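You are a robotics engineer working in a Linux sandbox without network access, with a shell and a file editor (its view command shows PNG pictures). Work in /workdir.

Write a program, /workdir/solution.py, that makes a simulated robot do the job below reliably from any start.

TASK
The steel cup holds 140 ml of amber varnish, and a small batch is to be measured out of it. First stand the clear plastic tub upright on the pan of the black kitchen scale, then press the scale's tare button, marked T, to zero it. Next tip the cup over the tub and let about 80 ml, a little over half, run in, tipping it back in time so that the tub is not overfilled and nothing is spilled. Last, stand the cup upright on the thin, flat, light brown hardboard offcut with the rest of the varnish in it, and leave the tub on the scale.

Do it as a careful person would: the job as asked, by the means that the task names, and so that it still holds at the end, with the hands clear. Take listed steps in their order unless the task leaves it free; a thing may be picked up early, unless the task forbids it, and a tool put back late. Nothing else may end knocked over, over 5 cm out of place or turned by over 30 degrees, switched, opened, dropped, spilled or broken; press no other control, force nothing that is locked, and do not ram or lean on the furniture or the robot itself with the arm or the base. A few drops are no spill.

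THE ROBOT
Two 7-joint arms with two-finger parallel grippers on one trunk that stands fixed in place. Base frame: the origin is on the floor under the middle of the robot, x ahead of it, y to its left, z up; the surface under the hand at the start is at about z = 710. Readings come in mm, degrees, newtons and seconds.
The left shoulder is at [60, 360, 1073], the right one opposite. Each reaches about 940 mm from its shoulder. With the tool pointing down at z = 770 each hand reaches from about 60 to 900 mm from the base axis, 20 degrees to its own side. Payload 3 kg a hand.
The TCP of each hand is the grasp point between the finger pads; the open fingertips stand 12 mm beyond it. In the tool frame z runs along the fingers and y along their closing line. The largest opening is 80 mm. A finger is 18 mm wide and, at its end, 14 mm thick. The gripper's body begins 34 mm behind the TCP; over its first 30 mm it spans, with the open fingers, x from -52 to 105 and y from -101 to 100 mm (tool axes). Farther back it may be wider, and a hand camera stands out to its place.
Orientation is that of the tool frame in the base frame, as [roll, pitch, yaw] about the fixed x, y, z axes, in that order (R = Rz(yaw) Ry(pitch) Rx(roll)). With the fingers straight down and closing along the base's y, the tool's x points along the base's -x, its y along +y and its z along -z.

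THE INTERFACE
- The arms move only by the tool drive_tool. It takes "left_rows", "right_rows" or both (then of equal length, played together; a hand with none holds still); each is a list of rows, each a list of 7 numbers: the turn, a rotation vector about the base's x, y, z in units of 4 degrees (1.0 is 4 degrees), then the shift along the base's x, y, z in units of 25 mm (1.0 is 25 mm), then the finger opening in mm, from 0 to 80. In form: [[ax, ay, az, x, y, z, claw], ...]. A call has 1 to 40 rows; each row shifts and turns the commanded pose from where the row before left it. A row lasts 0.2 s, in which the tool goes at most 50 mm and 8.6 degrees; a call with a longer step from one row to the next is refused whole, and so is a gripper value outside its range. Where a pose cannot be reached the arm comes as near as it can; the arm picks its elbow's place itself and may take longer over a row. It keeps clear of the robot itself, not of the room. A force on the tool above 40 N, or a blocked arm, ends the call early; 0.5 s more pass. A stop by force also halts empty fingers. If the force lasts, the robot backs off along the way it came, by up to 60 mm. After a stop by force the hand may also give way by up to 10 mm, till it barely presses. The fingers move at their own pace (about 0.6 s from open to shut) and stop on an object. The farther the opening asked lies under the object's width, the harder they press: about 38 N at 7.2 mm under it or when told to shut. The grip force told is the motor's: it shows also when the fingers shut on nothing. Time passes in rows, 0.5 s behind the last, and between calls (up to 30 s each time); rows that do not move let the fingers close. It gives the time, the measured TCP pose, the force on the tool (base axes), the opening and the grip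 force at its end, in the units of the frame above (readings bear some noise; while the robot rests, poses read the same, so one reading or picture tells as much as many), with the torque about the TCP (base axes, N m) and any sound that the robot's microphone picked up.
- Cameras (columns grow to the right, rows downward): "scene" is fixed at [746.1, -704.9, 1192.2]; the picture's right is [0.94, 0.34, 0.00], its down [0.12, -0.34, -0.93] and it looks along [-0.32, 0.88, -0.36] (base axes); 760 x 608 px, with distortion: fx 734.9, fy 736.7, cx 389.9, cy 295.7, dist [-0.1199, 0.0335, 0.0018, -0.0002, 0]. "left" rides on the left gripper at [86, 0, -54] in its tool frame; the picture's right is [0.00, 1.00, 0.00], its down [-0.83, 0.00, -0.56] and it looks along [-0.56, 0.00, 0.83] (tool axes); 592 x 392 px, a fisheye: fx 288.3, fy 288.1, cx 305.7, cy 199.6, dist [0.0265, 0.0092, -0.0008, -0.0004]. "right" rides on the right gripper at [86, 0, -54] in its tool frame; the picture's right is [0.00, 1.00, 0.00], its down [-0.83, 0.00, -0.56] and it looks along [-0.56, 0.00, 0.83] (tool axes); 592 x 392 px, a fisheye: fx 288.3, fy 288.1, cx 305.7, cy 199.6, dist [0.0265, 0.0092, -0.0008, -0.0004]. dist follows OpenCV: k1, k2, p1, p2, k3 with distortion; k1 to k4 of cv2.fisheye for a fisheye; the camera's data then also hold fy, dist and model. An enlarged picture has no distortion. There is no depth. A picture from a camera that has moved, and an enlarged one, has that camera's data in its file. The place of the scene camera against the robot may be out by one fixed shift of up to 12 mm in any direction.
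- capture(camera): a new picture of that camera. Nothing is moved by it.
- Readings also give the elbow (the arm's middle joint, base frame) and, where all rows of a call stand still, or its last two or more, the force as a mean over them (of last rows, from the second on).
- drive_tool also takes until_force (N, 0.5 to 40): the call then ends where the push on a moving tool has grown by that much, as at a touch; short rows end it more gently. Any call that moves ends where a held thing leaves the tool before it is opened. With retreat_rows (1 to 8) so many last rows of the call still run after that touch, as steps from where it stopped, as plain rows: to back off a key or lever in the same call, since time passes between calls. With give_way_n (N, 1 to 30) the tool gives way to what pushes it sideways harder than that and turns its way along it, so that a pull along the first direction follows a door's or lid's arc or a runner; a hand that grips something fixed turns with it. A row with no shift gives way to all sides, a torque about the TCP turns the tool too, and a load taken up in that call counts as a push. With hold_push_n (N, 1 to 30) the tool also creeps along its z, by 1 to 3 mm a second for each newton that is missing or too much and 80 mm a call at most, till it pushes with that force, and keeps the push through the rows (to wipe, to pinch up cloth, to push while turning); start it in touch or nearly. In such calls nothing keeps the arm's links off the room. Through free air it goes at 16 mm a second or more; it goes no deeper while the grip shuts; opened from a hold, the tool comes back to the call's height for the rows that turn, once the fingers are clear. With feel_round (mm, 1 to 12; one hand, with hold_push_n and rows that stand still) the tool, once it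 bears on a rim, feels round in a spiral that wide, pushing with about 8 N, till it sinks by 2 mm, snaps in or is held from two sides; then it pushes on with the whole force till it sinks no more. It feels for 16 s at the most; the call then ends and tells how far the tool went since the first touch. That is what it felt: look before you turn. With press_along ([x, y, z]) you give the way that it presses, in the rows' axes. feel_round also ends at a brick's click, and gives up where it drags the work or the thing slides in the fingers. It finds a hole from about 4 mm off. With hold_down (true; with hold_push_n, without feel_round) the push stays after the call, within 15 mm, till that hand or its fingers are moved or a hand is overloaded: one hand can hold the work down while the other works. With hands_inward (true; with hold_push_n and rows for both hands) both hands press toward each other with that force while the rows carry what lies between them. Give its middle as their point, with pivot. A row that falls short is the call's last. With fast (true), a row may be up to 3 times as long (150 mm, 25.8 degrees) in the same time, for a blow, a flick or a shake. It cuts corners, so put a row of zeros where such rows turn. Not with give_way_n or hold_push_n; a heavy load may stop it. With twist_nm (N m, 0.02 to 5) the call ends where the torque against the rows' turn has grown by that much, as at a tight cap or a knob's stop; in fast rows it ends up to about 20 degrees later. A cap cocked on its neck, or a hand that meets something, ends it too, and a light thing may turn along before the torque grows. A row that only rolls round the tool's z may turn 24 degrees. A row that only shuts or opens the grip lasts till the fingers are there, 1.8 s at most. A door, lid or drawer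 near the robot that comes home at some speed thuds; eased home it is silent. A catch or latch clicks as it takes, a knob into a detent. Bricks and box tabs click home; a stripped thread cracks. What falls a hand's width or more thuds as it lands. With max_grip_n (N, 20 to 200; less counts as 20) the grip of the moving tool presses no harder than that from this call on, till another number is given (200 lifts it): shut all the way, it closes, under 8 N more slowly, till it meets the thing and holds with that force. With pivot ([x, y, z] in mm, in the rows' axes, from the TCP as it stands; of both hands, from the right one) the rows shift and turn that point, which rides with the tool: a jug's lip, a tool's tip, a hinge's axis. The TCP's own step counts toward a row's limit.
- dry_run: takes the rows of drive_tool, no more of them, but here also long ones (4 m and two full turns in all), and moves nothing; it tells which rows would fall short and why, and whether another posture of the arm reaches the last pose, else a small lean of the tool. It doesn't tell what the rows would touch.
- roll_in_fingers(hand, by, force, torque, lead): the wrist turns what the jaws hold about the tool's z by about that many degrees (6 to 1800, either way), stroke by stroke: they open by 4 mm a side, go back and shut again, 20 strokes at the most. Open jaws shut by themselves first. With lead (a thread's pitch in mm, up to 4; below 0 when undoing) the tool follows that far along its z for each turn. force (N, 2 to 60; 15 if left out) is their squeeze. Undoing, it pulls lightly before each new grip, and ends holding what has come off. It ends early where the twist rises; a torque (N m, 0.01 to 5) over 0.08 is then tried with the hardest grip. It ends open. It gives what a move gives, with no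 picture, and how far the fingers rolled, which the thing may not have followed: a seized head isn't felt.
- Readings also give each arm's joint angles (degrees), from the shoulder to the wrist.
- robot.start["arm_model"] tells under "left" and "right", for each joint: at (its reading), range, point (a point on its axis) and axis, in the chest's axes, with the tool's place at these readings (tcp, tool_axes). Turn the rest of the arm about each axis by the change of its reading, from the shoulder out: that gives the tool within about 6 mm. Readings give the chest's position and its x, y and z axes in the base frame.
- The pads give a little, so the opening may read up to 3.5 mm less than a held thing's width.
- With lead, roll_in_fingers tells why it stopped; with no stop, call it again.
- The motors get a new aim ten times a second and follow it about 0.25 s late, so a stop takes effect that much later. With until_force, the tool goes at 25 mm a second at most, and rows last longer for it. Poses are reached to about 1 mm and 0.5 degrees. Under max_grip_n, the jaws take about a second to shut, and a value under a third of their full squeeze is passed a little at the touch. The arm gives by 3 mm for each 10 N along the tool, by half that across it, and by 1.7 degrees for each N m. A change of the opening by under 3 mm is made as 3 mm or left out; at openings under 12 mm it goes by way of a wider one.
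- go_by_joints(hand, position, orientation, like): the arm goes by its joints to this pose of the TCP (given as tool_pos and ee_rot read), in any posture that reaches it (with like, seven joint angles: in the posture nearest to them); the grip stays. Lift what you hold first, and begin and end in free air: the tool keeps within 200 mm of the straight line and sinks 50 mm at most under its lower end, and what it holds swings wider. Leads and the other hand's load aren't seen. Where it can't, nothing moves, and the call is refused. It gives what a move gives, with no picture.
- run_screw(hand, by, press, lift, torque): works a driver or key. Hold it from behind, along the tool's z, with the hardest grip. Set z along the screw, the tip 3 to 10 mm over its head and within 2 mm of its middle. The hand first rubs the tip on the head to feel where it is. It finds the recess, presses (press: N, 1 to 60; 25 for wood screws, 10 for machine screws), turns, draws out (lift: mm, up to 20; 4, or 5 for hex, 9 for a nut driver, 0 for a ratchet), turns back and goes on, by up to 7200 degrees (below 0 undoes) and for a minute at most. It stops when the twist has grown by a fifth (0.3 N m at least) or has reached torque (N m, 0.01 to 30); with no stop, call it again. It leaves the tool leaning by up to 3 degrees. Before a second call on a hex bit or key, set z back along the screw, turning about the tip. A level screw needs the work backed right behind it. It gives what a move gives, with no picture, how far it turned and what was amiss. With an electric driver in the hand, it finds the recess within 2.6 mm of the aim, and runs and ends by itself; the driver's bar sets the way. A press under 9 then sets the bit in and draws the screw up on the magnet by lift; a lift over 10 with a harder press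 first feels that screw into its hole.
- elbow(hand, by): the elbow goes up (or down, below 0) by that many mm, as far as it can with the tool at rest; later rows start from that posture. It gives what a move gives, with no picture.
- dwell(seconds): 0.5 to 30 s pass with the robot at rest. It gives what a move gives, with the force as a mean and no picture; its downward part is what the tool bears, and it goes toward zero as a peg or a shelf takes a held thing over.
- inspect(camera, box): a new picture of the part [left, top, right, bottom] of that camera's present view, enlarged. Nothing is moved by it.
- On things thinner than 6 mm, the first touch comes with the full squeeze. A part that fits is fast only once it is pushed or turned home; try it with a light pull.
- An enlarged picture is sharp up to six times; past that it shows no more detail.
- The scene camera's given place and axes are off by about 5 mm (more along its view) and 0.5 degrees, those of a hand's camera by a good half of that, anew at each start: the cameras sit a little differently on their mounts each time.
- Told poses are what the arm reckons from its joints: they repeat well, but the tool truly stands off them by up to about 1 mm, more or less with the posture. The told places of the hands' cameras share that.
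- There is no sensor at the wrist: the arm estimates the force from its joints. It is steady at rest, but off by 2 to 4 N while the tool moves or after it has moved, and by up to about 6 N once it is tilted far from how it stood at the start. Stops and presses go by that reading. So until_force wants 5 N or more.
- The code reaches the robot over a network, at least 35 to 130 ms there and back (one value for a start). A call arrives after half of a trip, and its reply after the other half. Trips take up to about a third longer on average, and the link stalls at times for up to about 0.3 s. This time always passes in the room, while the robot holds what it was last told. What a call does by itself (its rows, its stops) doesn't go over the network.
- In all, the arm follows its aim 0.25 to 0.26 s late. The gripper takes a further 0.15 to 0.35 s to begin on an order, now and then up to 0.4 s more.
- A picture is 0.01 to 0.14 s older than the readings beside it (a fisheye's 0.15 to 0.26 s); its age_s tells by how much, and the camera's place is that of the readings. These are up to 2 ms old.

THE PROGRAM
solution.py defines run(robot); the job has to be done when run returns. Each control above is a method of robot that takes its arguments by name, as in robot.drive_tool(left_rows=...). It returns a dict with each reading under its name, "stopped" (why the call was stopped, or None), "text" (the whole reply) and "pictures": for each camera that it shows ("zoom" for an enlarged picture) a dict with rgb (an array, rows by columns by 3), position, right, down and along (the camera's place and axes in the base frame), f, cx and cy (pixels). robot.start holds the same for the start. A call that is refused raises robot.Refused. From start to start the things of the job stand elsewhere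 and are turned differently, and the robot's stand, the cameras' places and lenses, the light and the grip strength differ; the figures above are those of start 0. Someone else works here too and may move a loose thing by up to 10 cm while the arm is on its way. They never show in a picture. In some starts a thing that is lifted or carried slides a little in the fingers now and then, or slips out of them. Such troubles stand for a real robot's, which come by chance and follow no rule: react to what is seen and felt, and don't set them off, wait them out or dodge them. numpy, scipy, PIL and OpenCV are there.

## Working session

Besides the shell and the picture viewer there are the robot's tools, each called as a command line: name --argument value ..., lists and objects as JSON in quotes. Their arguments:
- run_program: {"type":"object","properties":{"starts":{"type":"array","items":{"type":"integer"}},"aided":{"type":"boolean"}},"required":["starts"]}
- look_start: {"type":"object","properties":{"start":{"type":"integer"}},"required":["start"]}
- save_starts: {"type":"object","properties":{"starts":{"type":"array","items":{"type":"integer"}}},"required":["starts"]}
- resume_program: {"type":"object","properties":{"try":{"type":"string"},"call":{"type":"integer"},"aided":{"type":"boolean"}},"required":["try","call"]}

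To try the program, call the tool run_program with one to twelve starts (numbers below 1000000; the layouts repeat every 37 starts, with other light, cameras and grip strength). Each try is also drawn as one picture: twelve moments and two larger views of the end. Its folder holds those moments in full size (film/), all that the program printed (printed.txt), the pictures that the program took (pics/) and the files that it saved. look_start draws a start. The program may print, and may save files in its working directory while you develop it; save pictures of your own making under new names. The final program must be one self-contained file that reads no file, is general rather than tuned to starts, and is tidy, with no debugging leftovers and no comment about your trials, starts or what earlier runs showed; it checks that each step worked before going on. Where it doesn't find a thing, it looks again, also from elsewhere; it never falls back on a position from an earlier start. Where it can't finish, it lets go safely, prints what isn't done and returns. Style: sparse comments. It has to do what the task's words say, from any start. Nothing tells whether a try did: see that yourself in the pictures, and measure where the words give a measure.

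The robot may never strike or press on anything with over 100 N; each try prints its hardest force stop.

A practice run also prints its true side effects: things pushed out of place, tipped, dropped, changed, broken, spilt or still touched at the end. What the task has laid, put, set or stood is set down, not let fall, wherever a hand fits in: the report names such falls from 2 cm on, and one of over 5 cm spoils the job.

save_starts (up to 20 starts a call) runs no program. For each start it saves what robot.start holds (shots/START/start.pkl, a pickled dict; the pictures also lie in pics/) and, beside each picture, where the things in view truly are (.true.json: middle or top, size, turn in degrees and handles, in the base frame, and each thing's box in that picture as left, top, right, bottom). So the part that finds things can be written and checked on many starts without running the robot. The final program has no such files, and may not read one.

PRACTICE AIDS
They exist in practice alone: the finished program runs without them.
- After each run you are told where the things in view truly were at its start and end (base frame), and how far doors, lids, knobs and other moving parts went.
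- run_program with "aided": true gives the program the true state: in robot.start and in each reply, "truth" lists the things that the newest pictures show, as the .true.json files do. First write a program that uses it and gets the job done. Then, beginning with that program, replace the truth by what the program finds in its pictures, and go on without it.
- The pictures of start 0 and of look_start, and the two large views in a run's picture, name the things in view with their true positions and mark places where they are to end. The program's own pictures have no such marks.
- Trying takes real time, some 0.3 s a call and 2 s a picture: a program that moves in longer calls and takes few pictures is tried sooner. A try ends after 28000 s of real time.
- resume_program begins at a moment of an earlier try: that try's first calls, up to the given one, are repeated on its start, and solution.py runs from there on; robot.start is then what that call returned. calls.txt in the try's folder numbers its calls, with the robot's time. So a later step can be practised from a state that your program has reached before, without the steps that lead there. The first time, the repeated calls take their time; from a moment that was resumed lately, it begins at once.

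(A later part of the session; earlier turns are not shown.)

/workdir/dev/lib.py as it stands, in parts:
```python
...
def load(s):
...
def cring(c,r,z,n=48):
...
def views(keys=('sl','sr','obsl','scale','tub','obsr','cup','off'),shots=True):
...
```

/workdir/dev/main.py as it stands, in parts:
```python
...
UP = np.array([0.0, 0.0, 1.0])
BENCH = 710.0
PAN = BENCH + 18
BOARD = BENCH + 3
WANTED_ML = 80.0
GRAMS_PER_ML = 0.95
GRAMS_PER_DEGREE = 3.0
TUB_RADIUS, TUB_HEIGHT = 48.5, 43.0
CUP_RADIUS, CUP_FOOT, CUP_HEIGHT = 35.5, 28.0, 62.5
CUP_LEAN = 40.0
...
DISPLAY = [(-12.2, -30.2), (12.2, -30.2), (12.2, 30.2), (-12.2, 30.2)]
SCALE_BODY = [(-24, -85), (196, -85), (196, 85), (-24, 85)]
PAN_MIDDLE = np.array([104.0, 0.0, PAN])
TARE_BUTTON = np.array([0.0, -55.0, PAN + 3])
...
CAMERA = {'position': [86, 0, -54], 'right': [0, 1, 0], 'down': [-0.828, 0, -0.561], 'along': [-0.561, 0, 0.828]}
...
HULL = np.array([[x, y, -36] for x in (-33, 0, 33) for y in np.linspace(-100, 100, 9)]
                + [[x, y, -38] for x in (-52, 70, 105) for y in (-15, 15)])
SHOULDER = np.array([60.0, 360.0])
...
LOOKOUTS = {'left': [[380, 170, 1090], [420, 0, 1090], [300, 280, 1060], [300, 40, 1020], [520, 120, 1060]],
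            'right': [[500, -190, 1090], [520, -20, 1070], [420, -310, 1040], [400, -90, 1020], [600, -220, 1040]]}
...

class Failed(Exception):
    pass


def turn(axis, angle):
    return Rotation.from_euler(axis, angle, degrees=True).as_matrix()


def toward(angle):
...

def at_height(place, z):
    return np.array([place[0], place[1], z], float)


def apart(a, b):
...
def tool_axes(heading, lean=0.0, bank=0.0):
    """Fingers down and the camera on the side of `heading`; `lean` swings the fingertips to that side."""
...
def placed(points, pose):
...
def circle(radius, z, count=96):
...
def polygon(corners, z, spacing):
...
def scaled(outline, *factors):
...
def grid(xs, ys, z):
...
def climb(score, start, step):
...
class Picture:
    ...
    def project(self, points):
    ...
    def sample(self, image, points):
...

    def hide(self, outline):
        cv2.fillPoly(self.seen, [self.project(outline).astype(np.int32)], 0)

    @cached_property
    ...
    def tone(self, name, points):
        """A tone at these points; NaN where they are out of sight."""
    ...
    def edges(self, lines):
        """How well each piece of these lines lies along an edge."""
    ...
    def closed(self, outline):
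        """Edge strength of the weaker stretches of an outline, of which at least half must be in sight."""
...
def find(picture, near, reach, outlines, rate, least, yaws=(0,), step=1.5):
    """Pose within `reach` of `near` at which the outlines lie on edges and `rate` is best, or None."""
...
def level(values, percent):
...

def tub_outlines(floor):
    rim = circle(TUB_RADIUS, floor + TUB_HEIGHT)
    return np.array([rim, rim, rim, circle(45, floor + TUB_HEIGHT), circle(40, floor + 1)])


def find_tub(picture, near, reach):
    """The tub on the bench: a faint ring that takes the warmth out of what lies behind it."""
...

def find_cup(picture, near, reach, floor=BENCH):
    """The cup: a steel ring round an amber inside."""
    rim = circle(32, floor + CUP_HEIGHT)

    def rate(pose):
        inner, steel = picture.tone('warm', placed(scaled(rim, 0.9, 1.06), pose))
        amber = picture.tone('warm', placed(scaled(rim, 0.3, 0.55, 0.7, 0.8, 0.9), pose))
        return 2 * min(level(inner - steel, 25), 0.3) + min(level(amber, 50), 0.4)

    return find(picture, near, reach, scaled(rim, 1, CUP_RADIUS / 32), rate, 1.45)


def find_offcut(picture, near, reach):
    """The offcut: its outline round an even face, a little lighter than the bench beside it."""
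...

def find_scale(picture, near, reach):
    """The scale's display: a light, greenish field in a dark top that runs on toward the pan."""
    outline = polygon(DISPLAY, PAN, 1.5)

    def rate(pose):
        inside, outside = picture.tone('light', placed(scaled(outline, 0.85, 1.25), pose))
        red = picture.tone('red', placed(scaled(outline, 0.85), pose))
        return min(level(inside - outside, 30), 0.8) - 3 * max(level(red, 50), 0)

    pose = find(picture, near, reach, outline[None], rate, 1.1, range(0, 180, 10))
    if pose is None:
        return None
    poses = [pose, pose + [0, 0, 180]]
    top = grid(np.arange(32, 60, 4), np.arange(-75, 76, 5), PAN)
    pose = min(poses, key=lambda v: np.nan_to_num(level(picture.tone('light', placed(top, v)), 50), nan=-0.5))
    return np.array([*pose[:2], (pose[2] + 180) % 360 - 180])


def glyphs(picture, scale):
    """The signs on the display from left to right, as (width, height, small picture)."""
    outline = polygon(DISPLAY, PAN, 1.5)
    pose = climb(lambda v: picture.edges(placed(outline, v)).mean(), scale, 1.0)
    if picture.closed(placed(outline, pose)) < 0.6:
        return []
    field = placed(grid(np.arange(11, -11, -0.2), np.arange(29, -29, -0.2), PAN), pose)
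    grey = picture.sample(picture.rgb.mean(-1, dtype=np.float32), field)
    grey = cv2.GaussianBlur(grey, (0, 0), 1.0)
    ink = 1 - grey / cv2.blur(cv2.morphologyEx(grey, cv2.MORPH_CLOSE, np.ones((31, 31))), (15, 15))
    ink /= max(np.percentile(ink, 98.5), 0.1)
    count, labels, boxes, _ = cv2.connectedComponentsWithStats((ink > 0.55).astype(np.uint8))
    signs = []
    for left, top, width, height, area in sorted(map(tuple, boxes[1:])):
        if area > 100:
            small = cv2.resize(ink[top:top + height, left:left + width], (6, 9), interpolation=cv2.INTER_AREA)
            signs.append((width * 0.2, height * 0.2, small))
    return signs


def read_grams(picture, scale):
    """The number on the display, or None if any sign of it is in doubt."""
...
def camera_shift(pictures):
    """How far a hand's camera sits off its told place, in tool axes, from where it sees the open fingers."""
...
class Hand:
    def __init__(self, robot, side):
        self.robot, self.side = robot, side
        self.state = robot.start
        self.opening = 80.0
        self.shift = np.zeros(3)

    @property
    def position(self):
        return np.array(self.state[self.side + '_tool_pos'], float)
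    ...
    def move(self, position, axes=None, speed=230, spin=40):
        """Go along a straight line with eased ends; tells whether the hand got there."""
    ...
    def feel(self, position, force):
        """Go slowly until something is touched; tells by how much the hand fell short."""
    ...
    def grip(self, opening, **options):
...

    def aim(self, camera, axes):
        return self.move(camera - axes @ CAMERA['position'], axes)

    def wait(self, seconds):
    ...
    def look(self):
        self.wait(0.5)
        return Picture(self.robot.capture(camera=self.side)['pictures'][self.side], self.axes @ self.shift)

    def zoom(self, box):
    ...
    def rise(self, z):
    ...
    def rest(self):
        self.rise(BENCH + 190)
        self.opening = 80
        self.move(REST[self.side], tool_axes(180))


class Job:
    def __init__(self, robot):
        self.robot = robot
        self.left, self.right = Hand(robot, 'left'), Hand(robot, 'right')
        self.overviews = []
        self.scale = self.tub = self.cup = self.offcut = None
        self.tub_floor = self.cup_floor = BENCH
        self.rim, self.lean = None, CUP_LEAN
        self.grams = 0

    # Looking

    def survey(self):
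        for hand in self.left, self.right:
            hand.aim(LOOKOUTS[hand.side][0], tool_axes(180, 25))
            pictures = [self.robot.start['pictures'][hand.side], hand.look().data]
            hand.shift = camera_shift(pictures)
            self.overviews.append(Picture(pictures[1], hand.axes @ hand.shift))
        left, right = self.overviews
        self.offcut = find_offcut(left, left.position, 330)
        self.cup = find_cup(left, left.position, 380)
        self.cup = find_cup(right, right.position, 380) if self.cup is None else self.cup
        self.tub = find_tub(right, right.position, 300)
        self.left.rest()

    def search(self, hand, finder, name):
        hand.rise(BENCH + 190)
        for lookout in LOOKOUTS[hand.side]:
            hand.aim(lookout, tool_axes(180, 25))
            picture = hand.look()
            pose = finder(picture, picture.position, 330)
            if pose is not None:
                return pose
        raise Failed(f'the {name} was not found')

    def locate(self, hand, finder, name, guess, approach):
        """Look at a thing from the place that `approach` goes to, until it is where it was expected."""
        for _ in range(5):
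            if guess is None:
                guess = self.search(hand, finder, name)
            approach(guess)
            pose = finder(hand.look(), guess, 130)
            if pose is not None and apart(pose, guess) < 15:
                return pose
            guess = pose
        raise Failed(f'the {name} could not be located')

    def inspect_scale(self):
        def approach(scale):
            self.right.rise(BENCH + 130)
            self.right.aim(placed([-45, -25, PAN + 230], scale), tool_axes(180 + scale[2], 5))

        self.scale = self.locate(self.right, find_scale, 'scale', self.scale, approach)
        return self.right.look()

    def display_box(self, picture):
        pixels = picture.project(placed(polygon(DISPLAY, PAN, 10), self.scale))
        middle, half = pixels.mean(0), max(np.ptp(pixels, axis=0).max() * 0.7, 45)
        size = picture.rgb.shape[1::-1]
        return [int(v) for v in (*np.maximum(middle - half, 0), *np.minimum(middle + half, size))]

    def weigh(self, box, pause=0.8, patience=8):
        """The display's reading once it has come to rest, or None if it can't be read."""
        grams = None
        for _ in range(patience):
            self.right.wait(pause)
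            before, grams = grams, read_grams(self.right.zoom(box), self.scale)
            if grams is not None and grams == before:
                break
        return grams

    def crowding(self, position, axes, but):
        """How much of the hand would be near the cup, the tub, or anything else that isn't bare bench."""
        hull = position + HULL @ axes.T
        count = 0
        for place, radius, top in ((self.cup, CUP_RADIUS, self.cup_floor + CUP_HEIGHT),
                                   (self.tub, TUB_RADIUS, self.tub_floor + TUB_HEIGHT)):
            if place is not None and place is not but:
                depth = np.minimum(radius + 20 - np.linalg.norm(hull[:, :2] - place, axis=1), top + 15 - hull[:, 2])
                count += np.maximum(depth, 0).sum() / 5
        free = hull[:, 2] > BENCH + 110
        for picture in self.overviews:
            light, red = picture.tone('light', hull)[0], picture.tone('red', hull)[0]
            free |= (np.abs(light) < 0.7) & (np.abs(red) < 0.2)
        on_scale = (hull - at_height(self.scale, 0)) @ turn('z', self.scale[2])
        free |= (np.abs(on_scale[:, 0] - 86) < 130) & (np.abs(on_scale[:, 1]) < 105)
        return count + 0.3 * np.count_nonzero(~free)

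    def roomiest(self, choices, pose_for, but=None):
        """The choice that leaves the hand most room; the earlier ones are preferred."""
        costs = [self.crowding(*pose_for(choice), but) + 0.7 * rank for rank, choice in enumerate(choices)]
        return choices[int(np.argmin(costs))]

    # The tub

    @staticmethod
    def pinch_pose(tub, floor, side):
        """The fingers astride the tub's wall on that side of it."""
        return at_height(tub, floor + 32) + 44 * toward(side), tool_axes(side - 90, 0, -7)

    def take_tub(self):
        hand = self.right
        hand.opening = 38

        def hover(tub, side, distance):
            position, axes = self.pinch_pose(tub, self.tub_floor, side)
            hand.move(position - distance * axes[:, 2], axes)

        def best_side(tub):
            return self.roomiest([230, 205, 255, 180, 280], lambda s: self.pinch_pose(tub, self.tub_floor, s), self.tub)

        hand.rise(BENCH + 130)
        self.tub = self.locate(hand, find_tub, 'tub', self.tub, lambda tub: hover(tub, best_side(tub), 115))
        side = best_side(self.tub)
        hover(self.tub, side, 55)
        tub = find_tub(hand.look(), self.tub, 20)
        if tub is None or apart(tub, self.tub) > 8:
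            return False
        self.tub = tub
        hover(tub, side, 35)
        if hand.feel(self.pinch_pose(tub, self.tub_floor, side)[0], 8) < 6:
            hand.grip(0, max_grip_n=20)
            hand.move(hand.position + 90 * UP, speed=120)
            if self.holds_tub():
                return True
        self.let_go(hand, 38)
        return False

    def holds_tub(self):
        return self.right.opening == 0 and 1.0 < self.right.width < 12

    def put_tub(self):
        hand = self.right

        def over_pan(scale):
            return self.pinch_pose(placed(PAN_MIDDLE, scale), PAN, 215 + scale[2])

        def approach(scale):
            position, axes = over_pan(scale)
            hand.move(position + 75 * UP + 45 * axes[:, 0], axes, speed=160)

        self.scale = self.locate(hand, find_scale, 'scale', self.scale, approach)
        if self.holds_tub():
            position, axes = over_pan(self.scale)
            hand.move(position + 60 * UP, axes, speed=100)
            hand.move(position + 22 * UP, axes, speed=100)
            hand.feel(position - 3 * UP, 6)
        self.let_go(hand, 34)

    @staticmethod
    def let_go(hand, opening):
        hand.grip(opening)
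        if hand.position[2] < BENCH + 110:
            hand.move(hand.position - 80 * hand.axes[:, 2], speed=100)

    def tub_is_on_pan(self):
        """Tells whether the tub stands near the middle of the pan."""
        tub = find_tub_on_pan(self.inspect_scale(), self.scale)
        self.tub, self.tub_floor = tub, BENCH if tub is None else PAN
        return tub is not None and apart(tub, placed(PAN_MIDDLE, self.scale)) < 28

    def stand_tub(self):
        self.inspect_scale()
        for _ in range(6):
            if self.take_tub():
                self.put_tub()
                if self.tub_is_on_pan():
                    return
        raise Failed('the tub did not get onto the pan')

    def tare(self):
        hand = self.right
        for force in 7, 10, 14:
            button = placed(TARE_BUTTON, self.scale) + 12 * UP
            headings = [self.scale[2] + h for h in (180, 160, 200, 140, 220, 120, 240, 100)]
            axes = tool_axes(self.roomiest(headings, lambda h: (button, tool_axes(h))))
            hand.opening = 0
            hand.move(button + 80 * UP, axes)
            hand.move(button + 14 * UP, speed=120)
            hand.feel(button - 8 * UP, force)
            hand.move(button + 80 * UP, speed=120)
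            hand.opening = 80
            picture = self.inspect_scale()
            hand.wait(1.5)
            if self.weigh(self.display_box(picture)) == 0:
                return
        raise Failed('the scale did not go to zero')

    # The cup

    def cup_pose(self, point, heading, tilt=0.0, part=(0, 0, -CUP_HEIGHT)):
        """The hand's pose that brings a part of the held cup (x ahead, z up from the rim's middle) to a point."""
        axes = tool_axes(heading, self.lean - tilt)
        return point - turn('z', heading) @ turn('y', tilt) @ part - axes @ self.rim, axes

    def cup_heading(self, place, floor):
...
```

View /tmp/a.jpg

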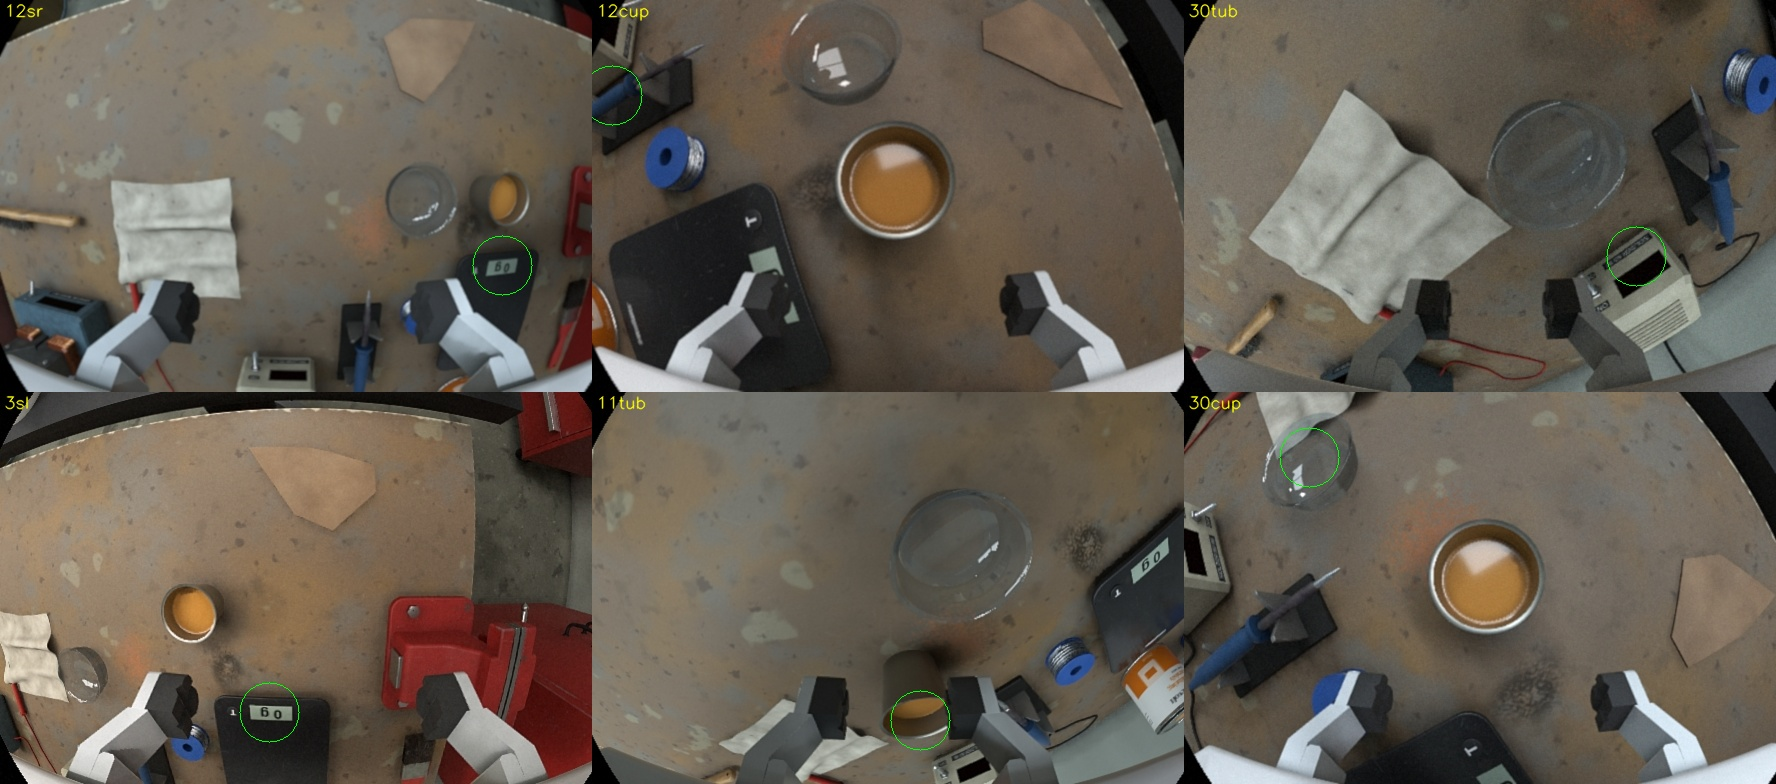

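```bash
cd /workdir; python3 - <<'EOF'
s=open('dev/main.py').read()
head=s[:s.index('class Job:')]
head=head.replace('''class Failed(Exception):
    pass
''','''class Failed(Exception):
    """A step can't be finished."""


class Missed(Exception):
    """A step went wrong in a way that a new attempt may mend."""
''')
head=head.replace('''    def hide(self, outline):
        cv2.fillPoly(self.seen, [self.project(outline).astype(np.int32)], 0)
''','''    def hide(self, points):
        cv2.fillConvexPoly(self.seen, cv2.convexHull(self.project(points).astype(np.int32)), 0)
''')
a=head.index('def tub_outlines'); b=head.index('def find_cup')
head=head[:a]+'''def find_tub(picture, near, reach, floor=BENCH):
    """The tub: a faint ring that, on the bench, takes the warmth out of what lies behind it."""
    rim = circle(TUB_RADIUS, floor + TUB_HEIGHT)
    outlines = np.array([rim, rim, rim, circle(45, floor + TUB_HEIGHT), circle(40, floor + 1)])
    if floor == PAN:
        return find(picture, near, min(reach, 45), outlines, lambda pose: 0, 0.35)

    def rate(pose):
        outside = picture.tone('warm', placed(scaled(rim, 1.05, 1.1, 1.15), pose)).mean(0)
        inside = picture.tone('warm', placed(scaled(rim, 0.87, 0.92, 0.97), pose)).mean(0)
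        light = picture.tone('light', placed(scaled(rim, 0.2, 0.4, 0.6, 0.8), pose))
        return 5 * min(level(outside - inside, 25), 0.1) - 2 * max(level(light, 75) - level(light, 25) - 0.2, 0)

    return find(picture, near, reach, outlines, rate, 0.55)


'''+head[b:]
a=head.index('def find_scale'); b=head.index('def glyphs')
head=head[:a]+'''def find_scale(picture, near, reach):
    """The scale's display: a light, greenish field in a dark top that runs on toward the pan."""
    outline = polygon(DISPLAY, PAN, 1.5)
    top = grid(np.arange(32, 56, 4), np.arange(-70, 71, 5), PAN)

    def darkness(pose):
        return -np.nan_to_num(level(picture.tone('light', placed(top, pose)), 50))

    def facing_pan(pose):
        return max([np.array([*pose[:2], (pose[2] + half) % 360 - 180]) for half in (0, 180)], key=darkness)

    def rate(pose):
        inside, outside = picture.tone('light', placed(scaled(outline, 0.85, 1.3), pose))
        red, warm = (level(picture.tone(name, placed(scaled(outline, 0.85), pose)), 50) for name in ('red', 'warm'))
        contrast = min(level(inside - outside, 30), 0.7) + min(level(inside, 30), 0.2)
        return contrast + min(darkness(facing_pan(pose)), 0.4) - 3 * max(red, 0) - 2 * max(-warm - 0.5, 0)

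    pose = find(picture, near, reach, outline[None], rate, 1.75, range(0, 180, 10))
    return None if pose is None else facing_pan(pose)


'''+head[b:]
job='''class Job:
    def __init__(self, robot):
        self.robot = robot
        self.left, self.right = Hand(robot, 'left'), Hand(robot, 'right')
        self.overviews = []
        self.scale = self.tub = self.cup = self.offcut = None
        self.tub_floor = self.cup_floor = BENCH
        self.rim, self.lean = None, CUP_LEAN
        self.grams = 0

    # Looking

    def survey(self):
        for hand in self.left, self.right:
            first, axes = self.robot.start['pictures'][hand.side], hand.axes
            hand.aim(LOOKOUTS[hand.side][0], tool_axes(180, 25))
            second = hand.look().data
            hand.shift = camera_shift([first, second])
            self.overviews += [Picture(second, hand.axes @ hand.shift), Picture(first, axes @ hand.shift)]
        self.left.rest()

        def sighting(finder, pictures):
            poses = (finder(picture, picture.position, 330) for picture in pictures)
            return next((pose for pose in poses if pose is not None), None)

        self.scale = sighting(find_scale, self.overviews[1:])
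        self.tub = sighting(find_tub, self.overviews[2:])
        self.cup = sighting(find_cup, self.overviews)
        self.offcut = sighting(find_offcut, self.overviews)

    @staticmethod
    def search(hand, finder, name):
        hand.rise(BENCH + 190)
        for lookout in LOOKOUTS[hand.side]:
            hand.aim(lookout, tool_axes(180, 25))
            pose = finder(hand.look(), lookout, 330)
            if pose is not None:
                return pose
        raise Failed(f'the {name} was not found')

    def locate(self, hand, finder, name, guess, approach):
        """Look at a thing from the place that `approach` goes to, until it is where it was expected."""
        for _ in range(5):
            if guess is None:
                guess = self.search(hand, finder, name)
            approach(guess)
            pose = finder(hand.look(), guess, 130)
            if pose is not None and apart(pose, guess) < 15:
                return pose
            guess = pose
        raise Failed(f'the {name} could not be located')

    def inspect_scale(self):
        def approach(scale):
            self.right.rise(BENCH + 130)
            self.right.aim(placed([-45, -25, PAN + 230], scale), tool_axes(180 + scale[2], 5))

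        self.scale = self.locate(self.right, find_scale, 'scale', self.scale, approach)

    def weigh(self, patience=8):
        """The display's reading once it has come to rest, or None if it can't be read."""
        view = self.right.picture
        pixels = view.project(placed(polygon(DISPLAY, PAN, 10), self.scale))
        middle, half = pixels.mean(0), max(np.ptp(pixels, axis=0).max() * 0.7, 45)
        box = [int(v) for v in (*np.maximum(middle - half, 0), *np.minimum(middle + half, view.rgb.shape[1::-1]))]
        grams = None
        for _ in range(patience):
            self.right.wait(0.8)
            before, grams = grams, read_grams(self.right.zoom(box), self.scale)
            if grams is not None and grams == before:
                break
        return grams

    def crowding(self, position, axes, taking):
        """How much of the hand would be near the cup, the tub, or anything else that isn't bare bench."""
        hull = position + HULL @ axes.T
        count = 0
        for name, place, radius, top in (('cup', self.cup, CUP_RADIUS, self.cup_floor + CUP_HEIGHT),
                                         ('tub', self.tub, TUB_RADIUS, self.tub_floor + TUB_HEIGHT)):
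            if place is not None and name != taking:
                depth = np.minimum(radius + 20 - np.linalg.norm(hull[:, :2] - place, axis=1), top + 15 - hull[:, 2])
                count += np.maximum(depth, 0).sum() / 5
        free = hull[:, 2] > BENCH + 110
        for picture in self.overviews:
            light, red = picture.tone('light', hull)[0], picture.tone('red', hull)[0]
            free |= (np.abs(light) < 0.7) & (np.abs(red) < 0.2)
        on_scale = (hull - at_height(self.scale, 0)) @ turn('z', self.scale[2])
        free |= (np.abs(on_scale[:, 0] - 86) < 140) & (np.abs(on_scale[:, 1]) < 115)
        return count + 0.3 * np.count_nonzero(~free)

    def roomiest(self, choices, pose_for, taking=None):
        """The choice that leaves the hand most room; the earlier ones are preferred."""
        costs = [self.crowding(*pose_for(choice), taking) + 0.7 * rank for rank, choice in enumerate(choices)]
        return choices[int(np.argmin(costs))]

    # The tub

    @staticmethod
    def pinch_pose(tub, floor, side):
        """The fingers astride the tub's wall on that side of it."""
        return at_height(tub, floor + 32) + 44 * toward(side), tool_axes(side - 90, 0, -7)

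    def holds_tub(self):
        return self.right.opening == 0 and 1.0 < self.right.width < 12

    def check_tub(self):
        if not self.holds_tub():
            self.tub, self.tub_floor = self.right.position[:2] + 44 * self.right.axes[:2, 1], BENCH
            raise Missed('the tub is not in the fingers')

    def take_tub(self):
        hand, floor = self.right, self.tub_floor
        hand.opening = 38

        def finder(picture, near, reach):
            return find_tub(picture, near, reach, floor)

        def best_side(tub):
            return self.roomiest([230, 205, 255, 180, 280], lambda side: self.pinch_pose(tub, floor, side), 'tub')

        hand.rise(BENCH + 130)
        self.tub = self.locate(hand, finder, 'tub', self.tub,
                               lambda tub: hand.hover(*self.pinch_pose(tub, floor, best_side(tub)), 115))
        side = best_side(self.tub)
        hand.hover(*self.pinch_pose(self.tub, floor, side), 55)
        tub = finder(hand.look(), self.tub, 20)
        if tub is None or apart(tub, self.tub) > 8:
            raise Missed('the tub has moved')
        position, axes = self.pinch_pose(tub, floor, side)
        hand.hover(position, axes, 35)
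        if hand.feel(position, 8) > 6:
            raise Missed('the fingers were stopped above the tub')
        hand.grip(0, max_grip_n=20)
        self.check_tub()
        hand.move(hand.position + 90 * UP, speed=120)
        self.check_tub()

    def set_tub_down(self, place, floor, side):
        position, axes = self.pinch_pose(place, floor, side)
        for height in 70, 22:
            self.right.move(position + height * UP, axes, speed=120)
            self.check_tub()
        self.right.feel(position - 3 * UP, 6)
        self.right.let_go(34)

    def stand_tub(self):
        hand = self.right

        def approach(scale):
            position, axes = self.pinch_pose(placed(PAN_MIDDLE, scale), PAN, 215 + scale[2])
            hand.move(position + 75 * UP + 45 * axes[:, 0], axes, speed=160)
            self.check_tub()

        self.take_tub()
        self.scale = self.locate(hand, find_scale, 'scale', self.scale, approach)
        self.set_tub_down(placed(PAN_MIDDLE, self.scale), PAN, 215 + self.scale[2])
        self.inspect_scale()
        middle = placed(PAN_MIDDLE, self.scale)
        self.tub = find_tub(hand.picture, middle, 45, PAN)
        self.tub_floor = BENCH if self.tub is None else PAN
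        if self.tub is None or apart(self.tub, middle) > 28:
            raise Missed('the tub is not in the middle of the pan')

    def tare(self):
        hand = self.right
        button = placed(TARE_BUTTON, self.scale) + 12 * UP
        headings = [self.scale[2] + heading for heading in (180, 160, 200, 140, 220, 120, 240, 100)]
        axes = tool_axes(self.roomiest(headings, lambda heading: (button, tool_axes(heading))))
        hand.opening = 0
        hand.hover(button, axes, 80)
        hand.hover(button, axes, 14)
        hand.feel(button - 8 * UP, 8)
        hand.hover(button, axes, 80)
        hand.opening = 80
        self.inspect_scale()
        hand.wait(1.5)
        if self.weigh() != 0:
            raise Missed('the display does not show zero')

    # The cup

    def cup_pose(self, point, heading, tilt=0.0, part=(0, 0, -CUP_HEIGHT)):
        """The hand's pose that brings a part of the held cup (x ahead, z up from the rim's middle) to a point."""
        axes = tool_axes(heading, self.lean - tilt)
        return point - turn('z', heading) @ turn('y', tilt) @ part - axes @ self.rim, axes

    def cup_heading(self, place, floor):
        headings = [bearing(place[:2] - SHOULDER) - angle for angle in (82, 110, 140, 170, 200, 230)]
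        return self.roomiest(headings, lambda heading: self.cup_pose(at_height(place, floor), heading), 'cup')

    def holds_cup(self):
        return self.left.opening == 0 and self.left.width > 50

    def check_cup(self):
        if not self.holds_cup():
            self.cup = self.left.position[:2]
            raise Missed('the cup is not in the fingers')

    def measure_hold(self):
        """Fit the rim of the held cup, which may have slid or swung in the fingers."""
        picture = Picture({**self.left.look().data, **CAMERA}, self.left.shift)
        self.check_cup()
        picture.seen[:-25, 100:-100] = 1
        rims = scaled(circle(32, 0), 1, CUP_RADIUS / 32)

        def outlines(hold):
            return hold[:3] + rims @ tool_axes(0, hold[3])

        def fit(lean):
            middles = self.rim + np.mgrid[-21:22:1.5, -2:3:2, -15:22:1.5].reshape(3, -1).T
            rough = picture.edges(middles[:, None, None] + rims[:, ::4] @ tool_axes(0, lean)).mean((1, 2))
            return climb(score, [*middles[rough.argmax()], lean], 1.0)

        def score(hold):
            return picture.edges(outlines(hold)).mean() - 1e-4 * (hold[3] - self.lean) ** 2

        hold = max((fit(self.lean + swing) for swing in (-14, 0, 14)), key=score)
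        if picture.closed(outlines(hold)[0]) > 0.5:
            self.rim, self.lean = hold[:3], hold[3]

    def take_cup(self):
        hand, floor = self.left, self.cup_floor
        hand.opening = 80
        self.lean = CUP_LEAN
        self.rim = 15.5 * UP @ tool_axes(0, CUP_LEAN) + [0, 0, 4]

        def finder(picture, near, reach):
            return find_cup(picture, near, reach, floor)

        def approach(cup):
            hand.hover(*self.cup_pose(at_height(cup, floor), self.cup_heading(cup, floor)), 125)

        hand.rise(BENCH + 140)
        self.cup = self.locate(hand, finder, 'cup', self.cup, approach)
        heading = self.cup_heading(self.cup, floor)
        hand.hover(*self.cup_pose(at_height(self.cup, floor), heading), 55)
        cup = finder(hand.look(), self.cup, 20)
        if cup is None or apart(cup, self.cup) > 8:
            raise Missed('the cup has moved')
        position, axes = self.cup_pose(at_height(cup, floor), heading)
        hand.hover(position, axes, 48)
        if hand.feel(position, 8) > 6:
            raise Missed('the fingers were stopped beside the cup')
        hand.grip(0, max_grip_n=60)
        self.check_cup()
        self.carry_cup(at_height(cup, BENCH + 100), heading, 90)
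        self.measure_hold()

    def carry_cup(self, point, heading, speed=130):
        arrived = self.left.move(*self.cup_pose(point, heading), speed=speed, spin=30)
        self.check_cup()
        if not arrived:
            raise Missed('the hand with the cup was stopped')

    def hide_cup(self, picture):
        """Take the held cup out of a picture by the hand that holds it."""
        rim = self.rim + circle(CUP_RADIUS + 3, 0) @ tool_axes(0, self.lean)
        picture.hide(self.left.position + rim @ self.left.axes.T)
        return picture

    def set_cup_down(self, place, floor):
        heading = self.cup_heading(place, floor)
        self.carry_cup(at_height(place, BENCH + 110), heading)
        self.carry_cup(at_height(place, floor + 22), heading)
        short = self.left.feel(self.cup_pose(at_height(place, floor - 7), heading)[0], 6)
        if short > 20 and self.holds_cup():
            raise Missed('the cup was stopped above its place')
        self.left.let_go(80)
        self.cup, self.cup_floor = np.array(place[:2]), floor

    # Pouring

    def watch_display(self):
        """Bring the right camera to a place beside the work from which it can read the display."""
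        for offset in [-225, -225, 255], [-180, -270, 270], [-270, -170, 240]:
            self.right.aim(at_height(self.scale, PAN) + offset, tool_axes(bearing(offset), -10))
            scale = find_scale(self.right.look(), self.scale, 130)
            if scale is not None:
                self.scale = scale
                if self.weigh() is not None:
                    return
        raise Failed('the display could not be read')

    def tip_cup(self, heading, tilt, spin):
        """Tip the cup about its lip, which stays low over the tub while the foot clears the rim."""
        angle = np.radians(tilt)
        foot_below_lip = CUP_HEIGHT * np.cos(angle) - (CUP_RADIUS - CUP_FOOT) * np.sin(angle)
        lip = at_height(self.tub, PAN + TUB_HEIGHT + 10 + max(foot_below_lip, 12)) + 5 * toward(heading)
        self.left.move(*self.cup_pose(lip, heading, tilt, (CUP_RADIUS, 0, 0)), speed=100, spin=spin)
        self.check_cup()

    def pour(self):
        if not self.holds_cup():
            self.right.rest()
            self.take_cup()
        heading = bearing(self.tub - SHOULDER) - 80
        self.carry_cup(at_height(self.tub, BENCH + 100) - 75 * toward(heading), heading)
        self.watch_display()
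        self.measure_hold()
        tub = find_tub(self.hide_cup(self.left.picture), placed(PAN_MIDDLE, self.scale), 45, PAN)
        if tub is None:
            raise Missed('the tub is not seen on the pan')
        self.tub = tub
        wanted = WANTED_ML * GRAMS_PER_ML
        tilt, start = 0, self.grams
        self.tip_cup(heading, 0, 20)
        try:
            while self.grams < wanted - 2:
                tilt = max(tilt + np.clip(0.6 * (wanted - self.grams) / GRAMS_PER_DEGREE, 0.8, 4), 20)
                if tilt > 88 or tilt > 56 + start / GRAMS_PER_DEGREE and self.grams < start + 2:
                    raise Failed('no more varnish reaches the tub')
                self.tip_cup(heading, tilt, 15)
                grams = self.weigh(patience=3 if self.grams < wanted - 30 else 8)
                if grams is None:
                    raise Missed('the display could not be read')
                self.grams = grams
        finally:
            for back in np.linspace(tilt, 0, 4)[1:]:
                self.tip_cup(heading, back, 35)
        self.left.wait(4)
        self.grams = self.weigh() or self.grams

    def stand_cup(self):
        hand = self.left

        def approach(offcut):
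            heading = self.cup_heading(offcut, BOARD)
            self.carry_cup(at_height(offcut, BENCH + 110) - 90 * toward(heading), heading)

        def finder(picture, near, reach):
            return find_offcut(self.hide_cup(picture), near, reach)

        self.right.rest()
        if not self.holds_cup():
            self.take_cup()
        hand.rise(BENCH + 160)
        self.offcut = self.locate(hand, finder, 'offcut', self.offcut, approach)
        self.measure_hold()
        self.set_cup_down(self.offcut, BOARD)
        hand.move(hand.position + 80 * UP)
        picture = hand.look()
        self.cup = find_cup(picture, self.cup, 130, BOARD)
        if self.cup is None:
            raise Missed('the cup is not seen')
        picture.hide(placed([*circle(CUP_RADIUS + 2, BOARD + CUP_HEIGHT), *circle(CUP_FOOT + 2, BOARD)], self.cup))
        offcut = find_offcut(picture, self.offcut, 130)
        if offcut is None or apart(self.cup, offcut) > 15:
            self.offcut = offcut
            raise Missed('the cup is not on the offcut')

    # The whole

    def attempt(self, step):
        for _ in range(6):
            try:
                return step()
            except Missed as miss:
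                reason = miss
                for hand, holding in (self.left, self.holds_cup()), (self.right, self.holds_tub()):
                    if not holding:
                        hand.let_go(hand.opening or (80 if hand is self.left else 38))
                    hand.rise(BENCH + 140)
        raise Failed(reason)

    def clear_hands(self):
        """Put back whatever is still held, and take both hands away."""
        try:
            if self.holds_tub():
                self.set_tub_down(self.tub, self.tub_floor, 230)
            self.right.rest()
            if self.holds_cup():
                self.left.rise(BENCH + 160)
                self.set_cup_down(self.cup, self.cup_floor)
            self.left.rest()
        except (Missed, self.robot.Refused) as reason:
            print(f'Not done: clearing the hands ({reason}).')


def run(robot):
    job = Job(robot)
    steps = [('finding the things', job.survey),
             ('standing the tub on the scale', job.stand_tub),
             ('zeroing the scale', job.tare),
             ('pouring the varnish', job.pour),
             ('standing the cup on the offcut', job.stand_cup)]
    for number, (_, step) in enumerate(steps):
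        try:
            job.attempt(step)
        except (Failed, robot.Refused) as reason:
            print(f"Not done: {', '.join(name for name, _ in steps[number:])} ({reason}).")
            break
    else:
        print(f'Done: the tub holds {job.grams} g, about {job.grams / GRAMS_PER_ML:.0f} ml.')
    job.clear_hands()
'''
head=head.replace('''def at_height(''','''def bearing(way):
    return np.degrees(np.arctan2(way[1], way[0]))


def at_height(''')
head=head.replace('''        self.shift = np.zeros(3)

''','''        self.shift = np.zeros(3)
        self.picture = None

''')
head=head.replace('''        return Picture(self.robot.capture(camera=self.side)['pictures'][self.side], self.axes @ self.shift)
''','''        self.picture = Picture(self.robot.capture(camera=self.side)['pictures'][self.side], self.axes @ self.shift)
        return self.picture
''')
head=head.replace('''    def aim(self, camera, axes):''','''    def let_go(self, opening):
        self.grip(opening)
        if self.position[2] < BENCH + 90:
            self.hover(self.position, self.axes, 80)

    def hover(self, position, axes, distance):
        """Go to that far short of a pose, along the fingers."""
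        self.move(position - distance * axes[:, 2], axes)

    def aim(self, camera, axes):''')
head=head.replace("SCALE_BODY = [(-24, -85), (196, -85), (196, 85), (-24, 85)]\n","")
head=head.replace('''        self.rise(BENCH + 190)
        self.opening = 80
''','''        self.rise(BENCH + 190)
        self.opening = 80
''')
job=job.replace('''        self.offcut = sighting(find_offcut, self.overviews)
''','''        self.offcut = sighting(find_offcut, self.overviews)
        self.inspect_scale()
''')
open('dev/main.py','w').write(head+job)
EOF
cat > /tmp/t.py <<'EOF'
exec(open('/workdir/dev/lib.py').read())
import importlib.util
spec=importlib.util.spec_from_file_location('m','/workdir/dev/main.py'); m=importlib.util.module_from_spec(spec); spec.loader.exec_module(m)
from collections import defaultdict
res=defaultdict(list)
for name,p,T in views(('sl','sr','scale','tub','obsr','obsl','cup','off'),True):
    P=m.Picture(p)
    c=np.array(T['kitchen scale tare button']['centre'][:2])+[0,55]
    vis=(P.sample(P.seen,cring(c,30,728))>.9).mean(); d=np.abs(p['position'][:2]-c).max()
    x=m.find_scale(P,P.position,330)
    if x is None:
        if vis>.9 and d<320: print('MISS',name,round(vis,2),round(d))
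    else:
        e=np.linalg.norm(x[:2]-c); res[name.lstrip('0123456789')].append([e,abs(x[2])])
        if e>9 or abs(x[2])>2.5: print('BAD',name,x,round(e,1),round(vis,2),round(d))
for k in res: print(k,len(res[k]),np.percentile(res[k],[50,100],axis=0).ravel())
o=pickle.load(open('runs/005_start7/out.pkl','rb'))
for k in ['p0','l10','l20']:
    P=m.Picture(o[k]); print(k,m.find_scale(P,[614,70],130),m.find_tub(P,[718,70],45,728.0))
EOF
python3 /tmp/t.py
```

```text
BAD 9sr [ 659.01   68.81 -179.57] 5.1 0.53 259
BAD 9obsl [662.74  68.48 179.77] 2.0 0.69 285
BAD 12obsl [ 663.58  118.36 -177.43] 1.7 0.61 281
BAD 23sr [663.74  15.45 179.96] 4.6 0.49 211
BAD 30tub [ 783.43 -258.47 -177.57] 369.6 0.0 333
BAD 15left [607.69  63.38  -0.67] 9.1 1.0 155
sr 10 [  3.04   0.38   5.13 179.96]
scale 12 [1.92 0.15 3.4  0.4 ]
tub 4 [  4.09   0.45 369.59 177.57]
obsr 12 [1.96 0.8  4.16 1.38]
obsl 12 [  2.35   0.62   4.58 179.77]
left 37 [2.94 0.25 9.15 1.14]
right 19 [3.37 0.35 7.1  1.06]
p0 None None
l10 None None
l20 [615.14  68.82   0.52] [717.63  68.11]
```

```bash
cd /workdir; python3 - <<'EOF'
s=open('dev/main.py').read()
a=s.index('def find_scale'); b=s.index('def glyphs')
s=s[:a]+'''def find_scale(picture, near, reach):
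    """The scale's display: a light, greenish field in a dark top, with the white T of the button beside it."""
    outline = polygon(DISPLAY, PAN, 1.5)
    button = TARE_BUTTON + scaled(circle(1, 0, 24), 0, 1.5, 3, 4.5, 12, 14)

    def mark(pose):
        light = picture.tone('light', placed(button, pose))
        return np.nan_to_num(level(light[:4], 85) - level(light[4:], 80))

    def upright(pose):
        return max([np.array([*pose[:2], (pose[2] + half) % 360 - 180]) for half in (0, 180)], key=mark)

    def rate(pose):
        inside, outside = picture.tone('light', placed(scaled(outline, 0.85, 1.3), pose))
        red, warm = (level(picture.tone(name, placed(scaled(outline, 0.85), pose)), 50) for name in ('red', 'warm'))
        contrast = min(level(inside - outside, 30), 0.6) + min(level(inside, 30), 0.2)
        return contrast + 2 * min(mark(upright(pose)), 0.3) - 3 * max(red, 0) - 2 * max(-warm - 0.5, 0)

    pose = find(picture, near, reach, outline[None], rate, 2.05, range(0, 180, 10))
    return None if pose is None else upright(pose)


'''+s[b:]
open('dev/main.py','w').write(s)
EOF
python3 /tmp/t.py
cat > dev/tail.py <<'EOF'


# ---- dev instrumentation
import pickle, sys
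np.set_printoptions(precision=1, suppress=True, linewidth=200)
OUT, TRUTH, LOG = {}, {}, []
def log(*a):
    LOG.append(' '.join(str(x) for x in a))
class Spy:
    def __init__(s, r): s.r = r; s.start = r.start; s.Refused = r.Refused; s.clock = 0; s.note(r.start)
    def note(s, rep):
        TRUTH.update({t['name']: t for t in rep.get('truth', [])})
        s.clock = rep.get('clock', s.clock)
    def __getattr__(s, name):
        def call(**kw):
            rep = getattr(s.r, name)(**kw); s.note(rep)
            if name == 'drive_tool':
                h = 'left' if 'left_rows' in kw else 'right'
                log('  %.1f' % s.clock, h[0], sys._getframe(2).f_code.co_name, rep[h + '_tool_pos'], 'w', rep[h + '_width'], 'F', rep[h + '_contact_force'], 'q', np.round(rep[h + '_joint angles']).astype(int), (rep['stopped'] or '')[:90])
                if rep['stopped'] and 'as was asked' not in rep['stopped']: print('STOP %.1f' % s.clock, rep[h + '_tool_pos'], rep['stopped'][:100])
            if name in ('capture', 'inspect'):
                for k, p in rep['pictures'].items():
                    if name == 'capture' or KEEP_ZOOM: OUT['%03d_%s' % (len(OUT), k)] = dict(p, truth=rep.get('truth'), clock=s.clock)
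            return rep
        return call
KEEP_ZOOM = False
def true_place(name):
    t = TRUTH.get({'find_tub': 'clear plastic tub', 'find_cup': 'steel varnish cup', 'find_offcut': 'hardboard offcut', 'find_scale': 'kitchen scale'}[name])
    if t is None: return None
    c = np.array(t['centre'], float)
    if name == 'find_offcut': c += turn('z', t['yaw']) @ [-4, 22, 0]
    if name == 'find_scale': c += turn('z', t['yaw'] + 90) @ [-86, 0, 0]
    return c[:2]
def spy_finder(name):
    f = globals()[name]
    def g(picture, near, reach, *a):
        x = f(picture, near, reach, *a); c = true_place(name)
        log(name, 'pic', len(OUT) - 1, 'near', np.array(near[:2]), reach, '->', x, 'err', None if x is None or c is None else x[:2] - c)
        return x
    globals()[name] = g
for _n in ('find_tub', 'find_cup', 'find_offcut', 'find_scale'): spy_finder(_n)
def spy_method(cls, name, show):
    f = getattr(cls, name)
    def g(self, *a, **k):
        x = f(self, *a, **k); log(name, show(self, x, a)); return x
    setattr(cls, name, g)
spy_method(Job, 'measure_hold', lambda j, x, a: (j.rim, round(j.lean, 1), [TRUTH.get('steel varnish cup', {}).get(k) for k in ('centre', 'tilt')]))
spy_method(Job, 'roomiest', lambda j, x, a: (list(a[0]).index(x), round(float(x))))
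spy_method(Job, 'weigh', lambda j, x, a: (x, j.robot.clock))
spy_method(Job, 'tip_cup', lambda j, x, a: round(float(a[1]), 1))
GLYPHS = []
_glyphs = glyphs
def glyphs(picture, scale):
    g = _glyphs(picture, scale); GLYPHS.append(g); return g
_Missed = Missed
class Missed(_Missed):
    def __init__(s, why): super().__init__(why); print('MISSED:', why); log('MISSED', why)
_run = run
def run(robot):
    try:
        (dev_run if 'dev_run' in globals() else _run)(Spy(robot))
    finally:
        open('log.txt', 'w').write('\n'.join(LOG) + '\n')
        for p in OUT.values(): p['rgb'] = cv2.imencode('.png', p['rgb'])[1]
        pickle.dump(OUT, open('out.pkl', 'wb')); pickle.dump(GLYPHS, open('glyphs.pkl', 'wb'))
EOF
cat > dev/e5.py <<'EOF'
KEEP_ZOOM = True
_rg = read_grams
def read_grams(picture, scale):
    glyphs(picture, scale); return 0
def dev_run(robot):
    job = Job(robot)
    for step in job.survey, job.stand_tub, job.tare: job.attempt(step)
    job.right.rest(); job.attempt(job.take_cup)
    heading = bearing(job.tub - SHOULDER) - 80
    job.carry_cup(at_height(job.tub, BENCH + 100) - 75 * toward(heading), heading)
    job.watch_display(); job.measure_hold()
    tub = find_tub(job.hide_cup(job.left.picture), placed(PAN_MIDDLE, job.scale), 45, PAN)
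    if tub is not None: job.tub = tub
    job.tip_cup(heading, 0, 20)
    for tilt in [20, 28, 32] + list(range(36, 74, 3)):
        job.tip_cup(heading, tilt, 15)
        for k in range(2): job.weigh()
        if tilt in (42, 72): robot.capture(camera='scene'); robot.capture(camera='left')
    for k in range(3): job.weigh()
    for back in np.linspace(tilt, 0, 4)[1:]: job.tip_cup(heading, back, 35)
    for k in range(3): job.weigh()
    job.attempt(job.stand_cup); job.clear_hands()
EOF
cat dev/main.py dev/tail.py dev/e5.py > solution.py
```

```text
MISS 9obsr 1.0 222
BAD 12obsl [663.58 118.36   2.57] 1.7 0.61 281
BAD 15left [607.69  63.38  -0.67] 9.1 1.0 155
sr 9 [2.97 0.21 4.56 0.79]
scale 12 [1.92 0.15 3.4  0.4 ]
tub 3 [4.03 0.39 4.16 0.5 ]
obsr 11 [2.06 0.86 4.16 1.38]
obsl 12 [2.35 0.5  4.58 2.57]
left 37 [2.94 0.25 9.15 1.14]
right 19 [3.37 0.35 7.1  1.06]
p0 None None
l10 None None
l20 None [717.63  68.11]
```

run_program --starts '[0]' --aided true

```text
start 0: the program crashed; ended at 503 s after 427 calls; force stops 0; side effects: none; picture: runs/007_start0/film.png
truly, at the start (base frame, mm): clear plastic tub middle [478.0, -98.0, 732.0], turned 102.0 degrees; kitchen scale pan top [718.0, 70.0, 728.0], turned -90.0 degrees; kitchen scale tare button middle [614.0, 15.0, 729.0], slid to -0.0 (shut 0.0, open 2.0); steel varnish cup middle [593.0, -76.0, 742.0], turned 2.0 degrees; hardboard offcut middle [322.0, 162.0, 712.0], turned -140.0 degrees; vice jaw middle [532.0, 350.0, 780.0], slid to 0.0 (shut 0.0, open 80.0); cotton rag middle [573.0, -433.0, 715.0], its own corners [[658.0, -333.0, 711.0], [481.0, -339.0, 714.0], [482.0, -531.0, 713.0], [665.0, -529.0, 712.0]], 87% lying open; vice screw bar middle [532.0, 425.0, 756.0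], turned to 0.0 degrees (shut 0.0, open 200.0); reel of solder middle [685.0, -65.0, 725.0], turned -180.0 degrees; soldering station switch middle [743.0, -312.0, 744.0], turned to -22.0 degrees (shut -22.0, open 22.0); soldering iron middle [727.0, -155.0, 752.0], turned 180.0 degrees; soldering iron rest middle [740.0, -155.0, 737.0], turned 180.0 degrees; kitchen scale middle [700.0, 70.0, 719.0], turned -90.0 degrees; soldering station middle [820.0, -280.0, 752.0], turned 180.0 degrees; red test prod middle [655.0, -510.0, 718.0], turned 180.0 degrees; paint brush middle [780.0, 310.0, 718.0], turned -177.0 degrees
truly, at the end (base frame, mm): clear plastic tub middle [717.0, 71.0, 750.0], turned 88.0 degrees; kitchen scale pan top [718.0, 70.0, 728.0], turned -90.0 degrees; kitchen scale tare button middle [614.0, 15.0, 729.0], slid to -0.0 (shut 0.0, open 2.0); steel varnish cup middle [339.0, 148.0, 745.0], turned 7.0 degrees; hardboard offcut middle [322.0, 162.0, 712.0], turned -140.0 degrees; vice jaw middle [532.0, 350.0, 780.0], slid to 0.0 (shut 0.0, open 80.0); vice screw bar middle [532.0, 425.0, 756.0], turned to 0.0 degrees (shut 0.0, open 200.0); cotton rag middle [573.0, -433.0, 715.0], its own corners [[658.0, -333.0, 711.0], [481.0, -339.0, 714.0], [482.0, -531.0, 713.0], [665.0, -529.0, 712.0]], 87% lying open; red test prod middle [655.0, -510.0, 718.0], turned 180.0 degrees; kitchen scale middle [700.0, 70.0, 719.0], turned -90.0 degrees; wire brush middle [548.0, -738.0, 724.0], turned -94.0 degrees; reel of solder middle [685.0, -65.0, 725.0], turned -180.0 degrees
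truly, parts that move: kitchen scale tare button slides from 0 (shut) to 2 (open) mm: -0 at the start, -0 to 1.6 on the way, -0 at the end; vice jaw slides from 0 (shut) to 80 (open) mm: 0 at the start, 0 to 0 on the way, 0 at the end; vice screw bar turns from 0 (shut) to 200 (open) degrees: 0 at the start, 0 to 0 on the way, 0 at the end; soldering station switch turns from -22 (shut) to 22 (open) degrees: -22 at the start, -22 to -22 on the way, -22 at the end; lab oven heat dial turns from 0 (shut) to 270 (open) degrees: -0 at the start, -0 to -0 on the way, -0 at the end
MISSED: the cup is not on the offcut
MISSED: the cup is not on the offcut
MISSED: the cup is not on the offcut
MISSED: the cup is not on the offcut
MISSED: the cup is not on the offcut
MISSED: the cup is not on the offcut
Traceback (most recent call last):
  File "solution.py", line 864, in run
    (dev_run if 'dev_run' in globals() else _run)(Spy(robot))
    ~~~~~~~~~~~~~~~~~~~~~~~~~~~~~~~~~~~~~~~~~~~~~^^^^^^^^^^^^
  File "solution.py", line 890, in dev_run
    job.attempt(job.stand_cup); job.clear_hands()
    ~~~~~~~~~~~^^^^^^^^^^^^^^^
  File "solution.py", line 772, in attempt
    raise Failed(reason)
<run_path>.Failed: the cup is not on the offcut
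```

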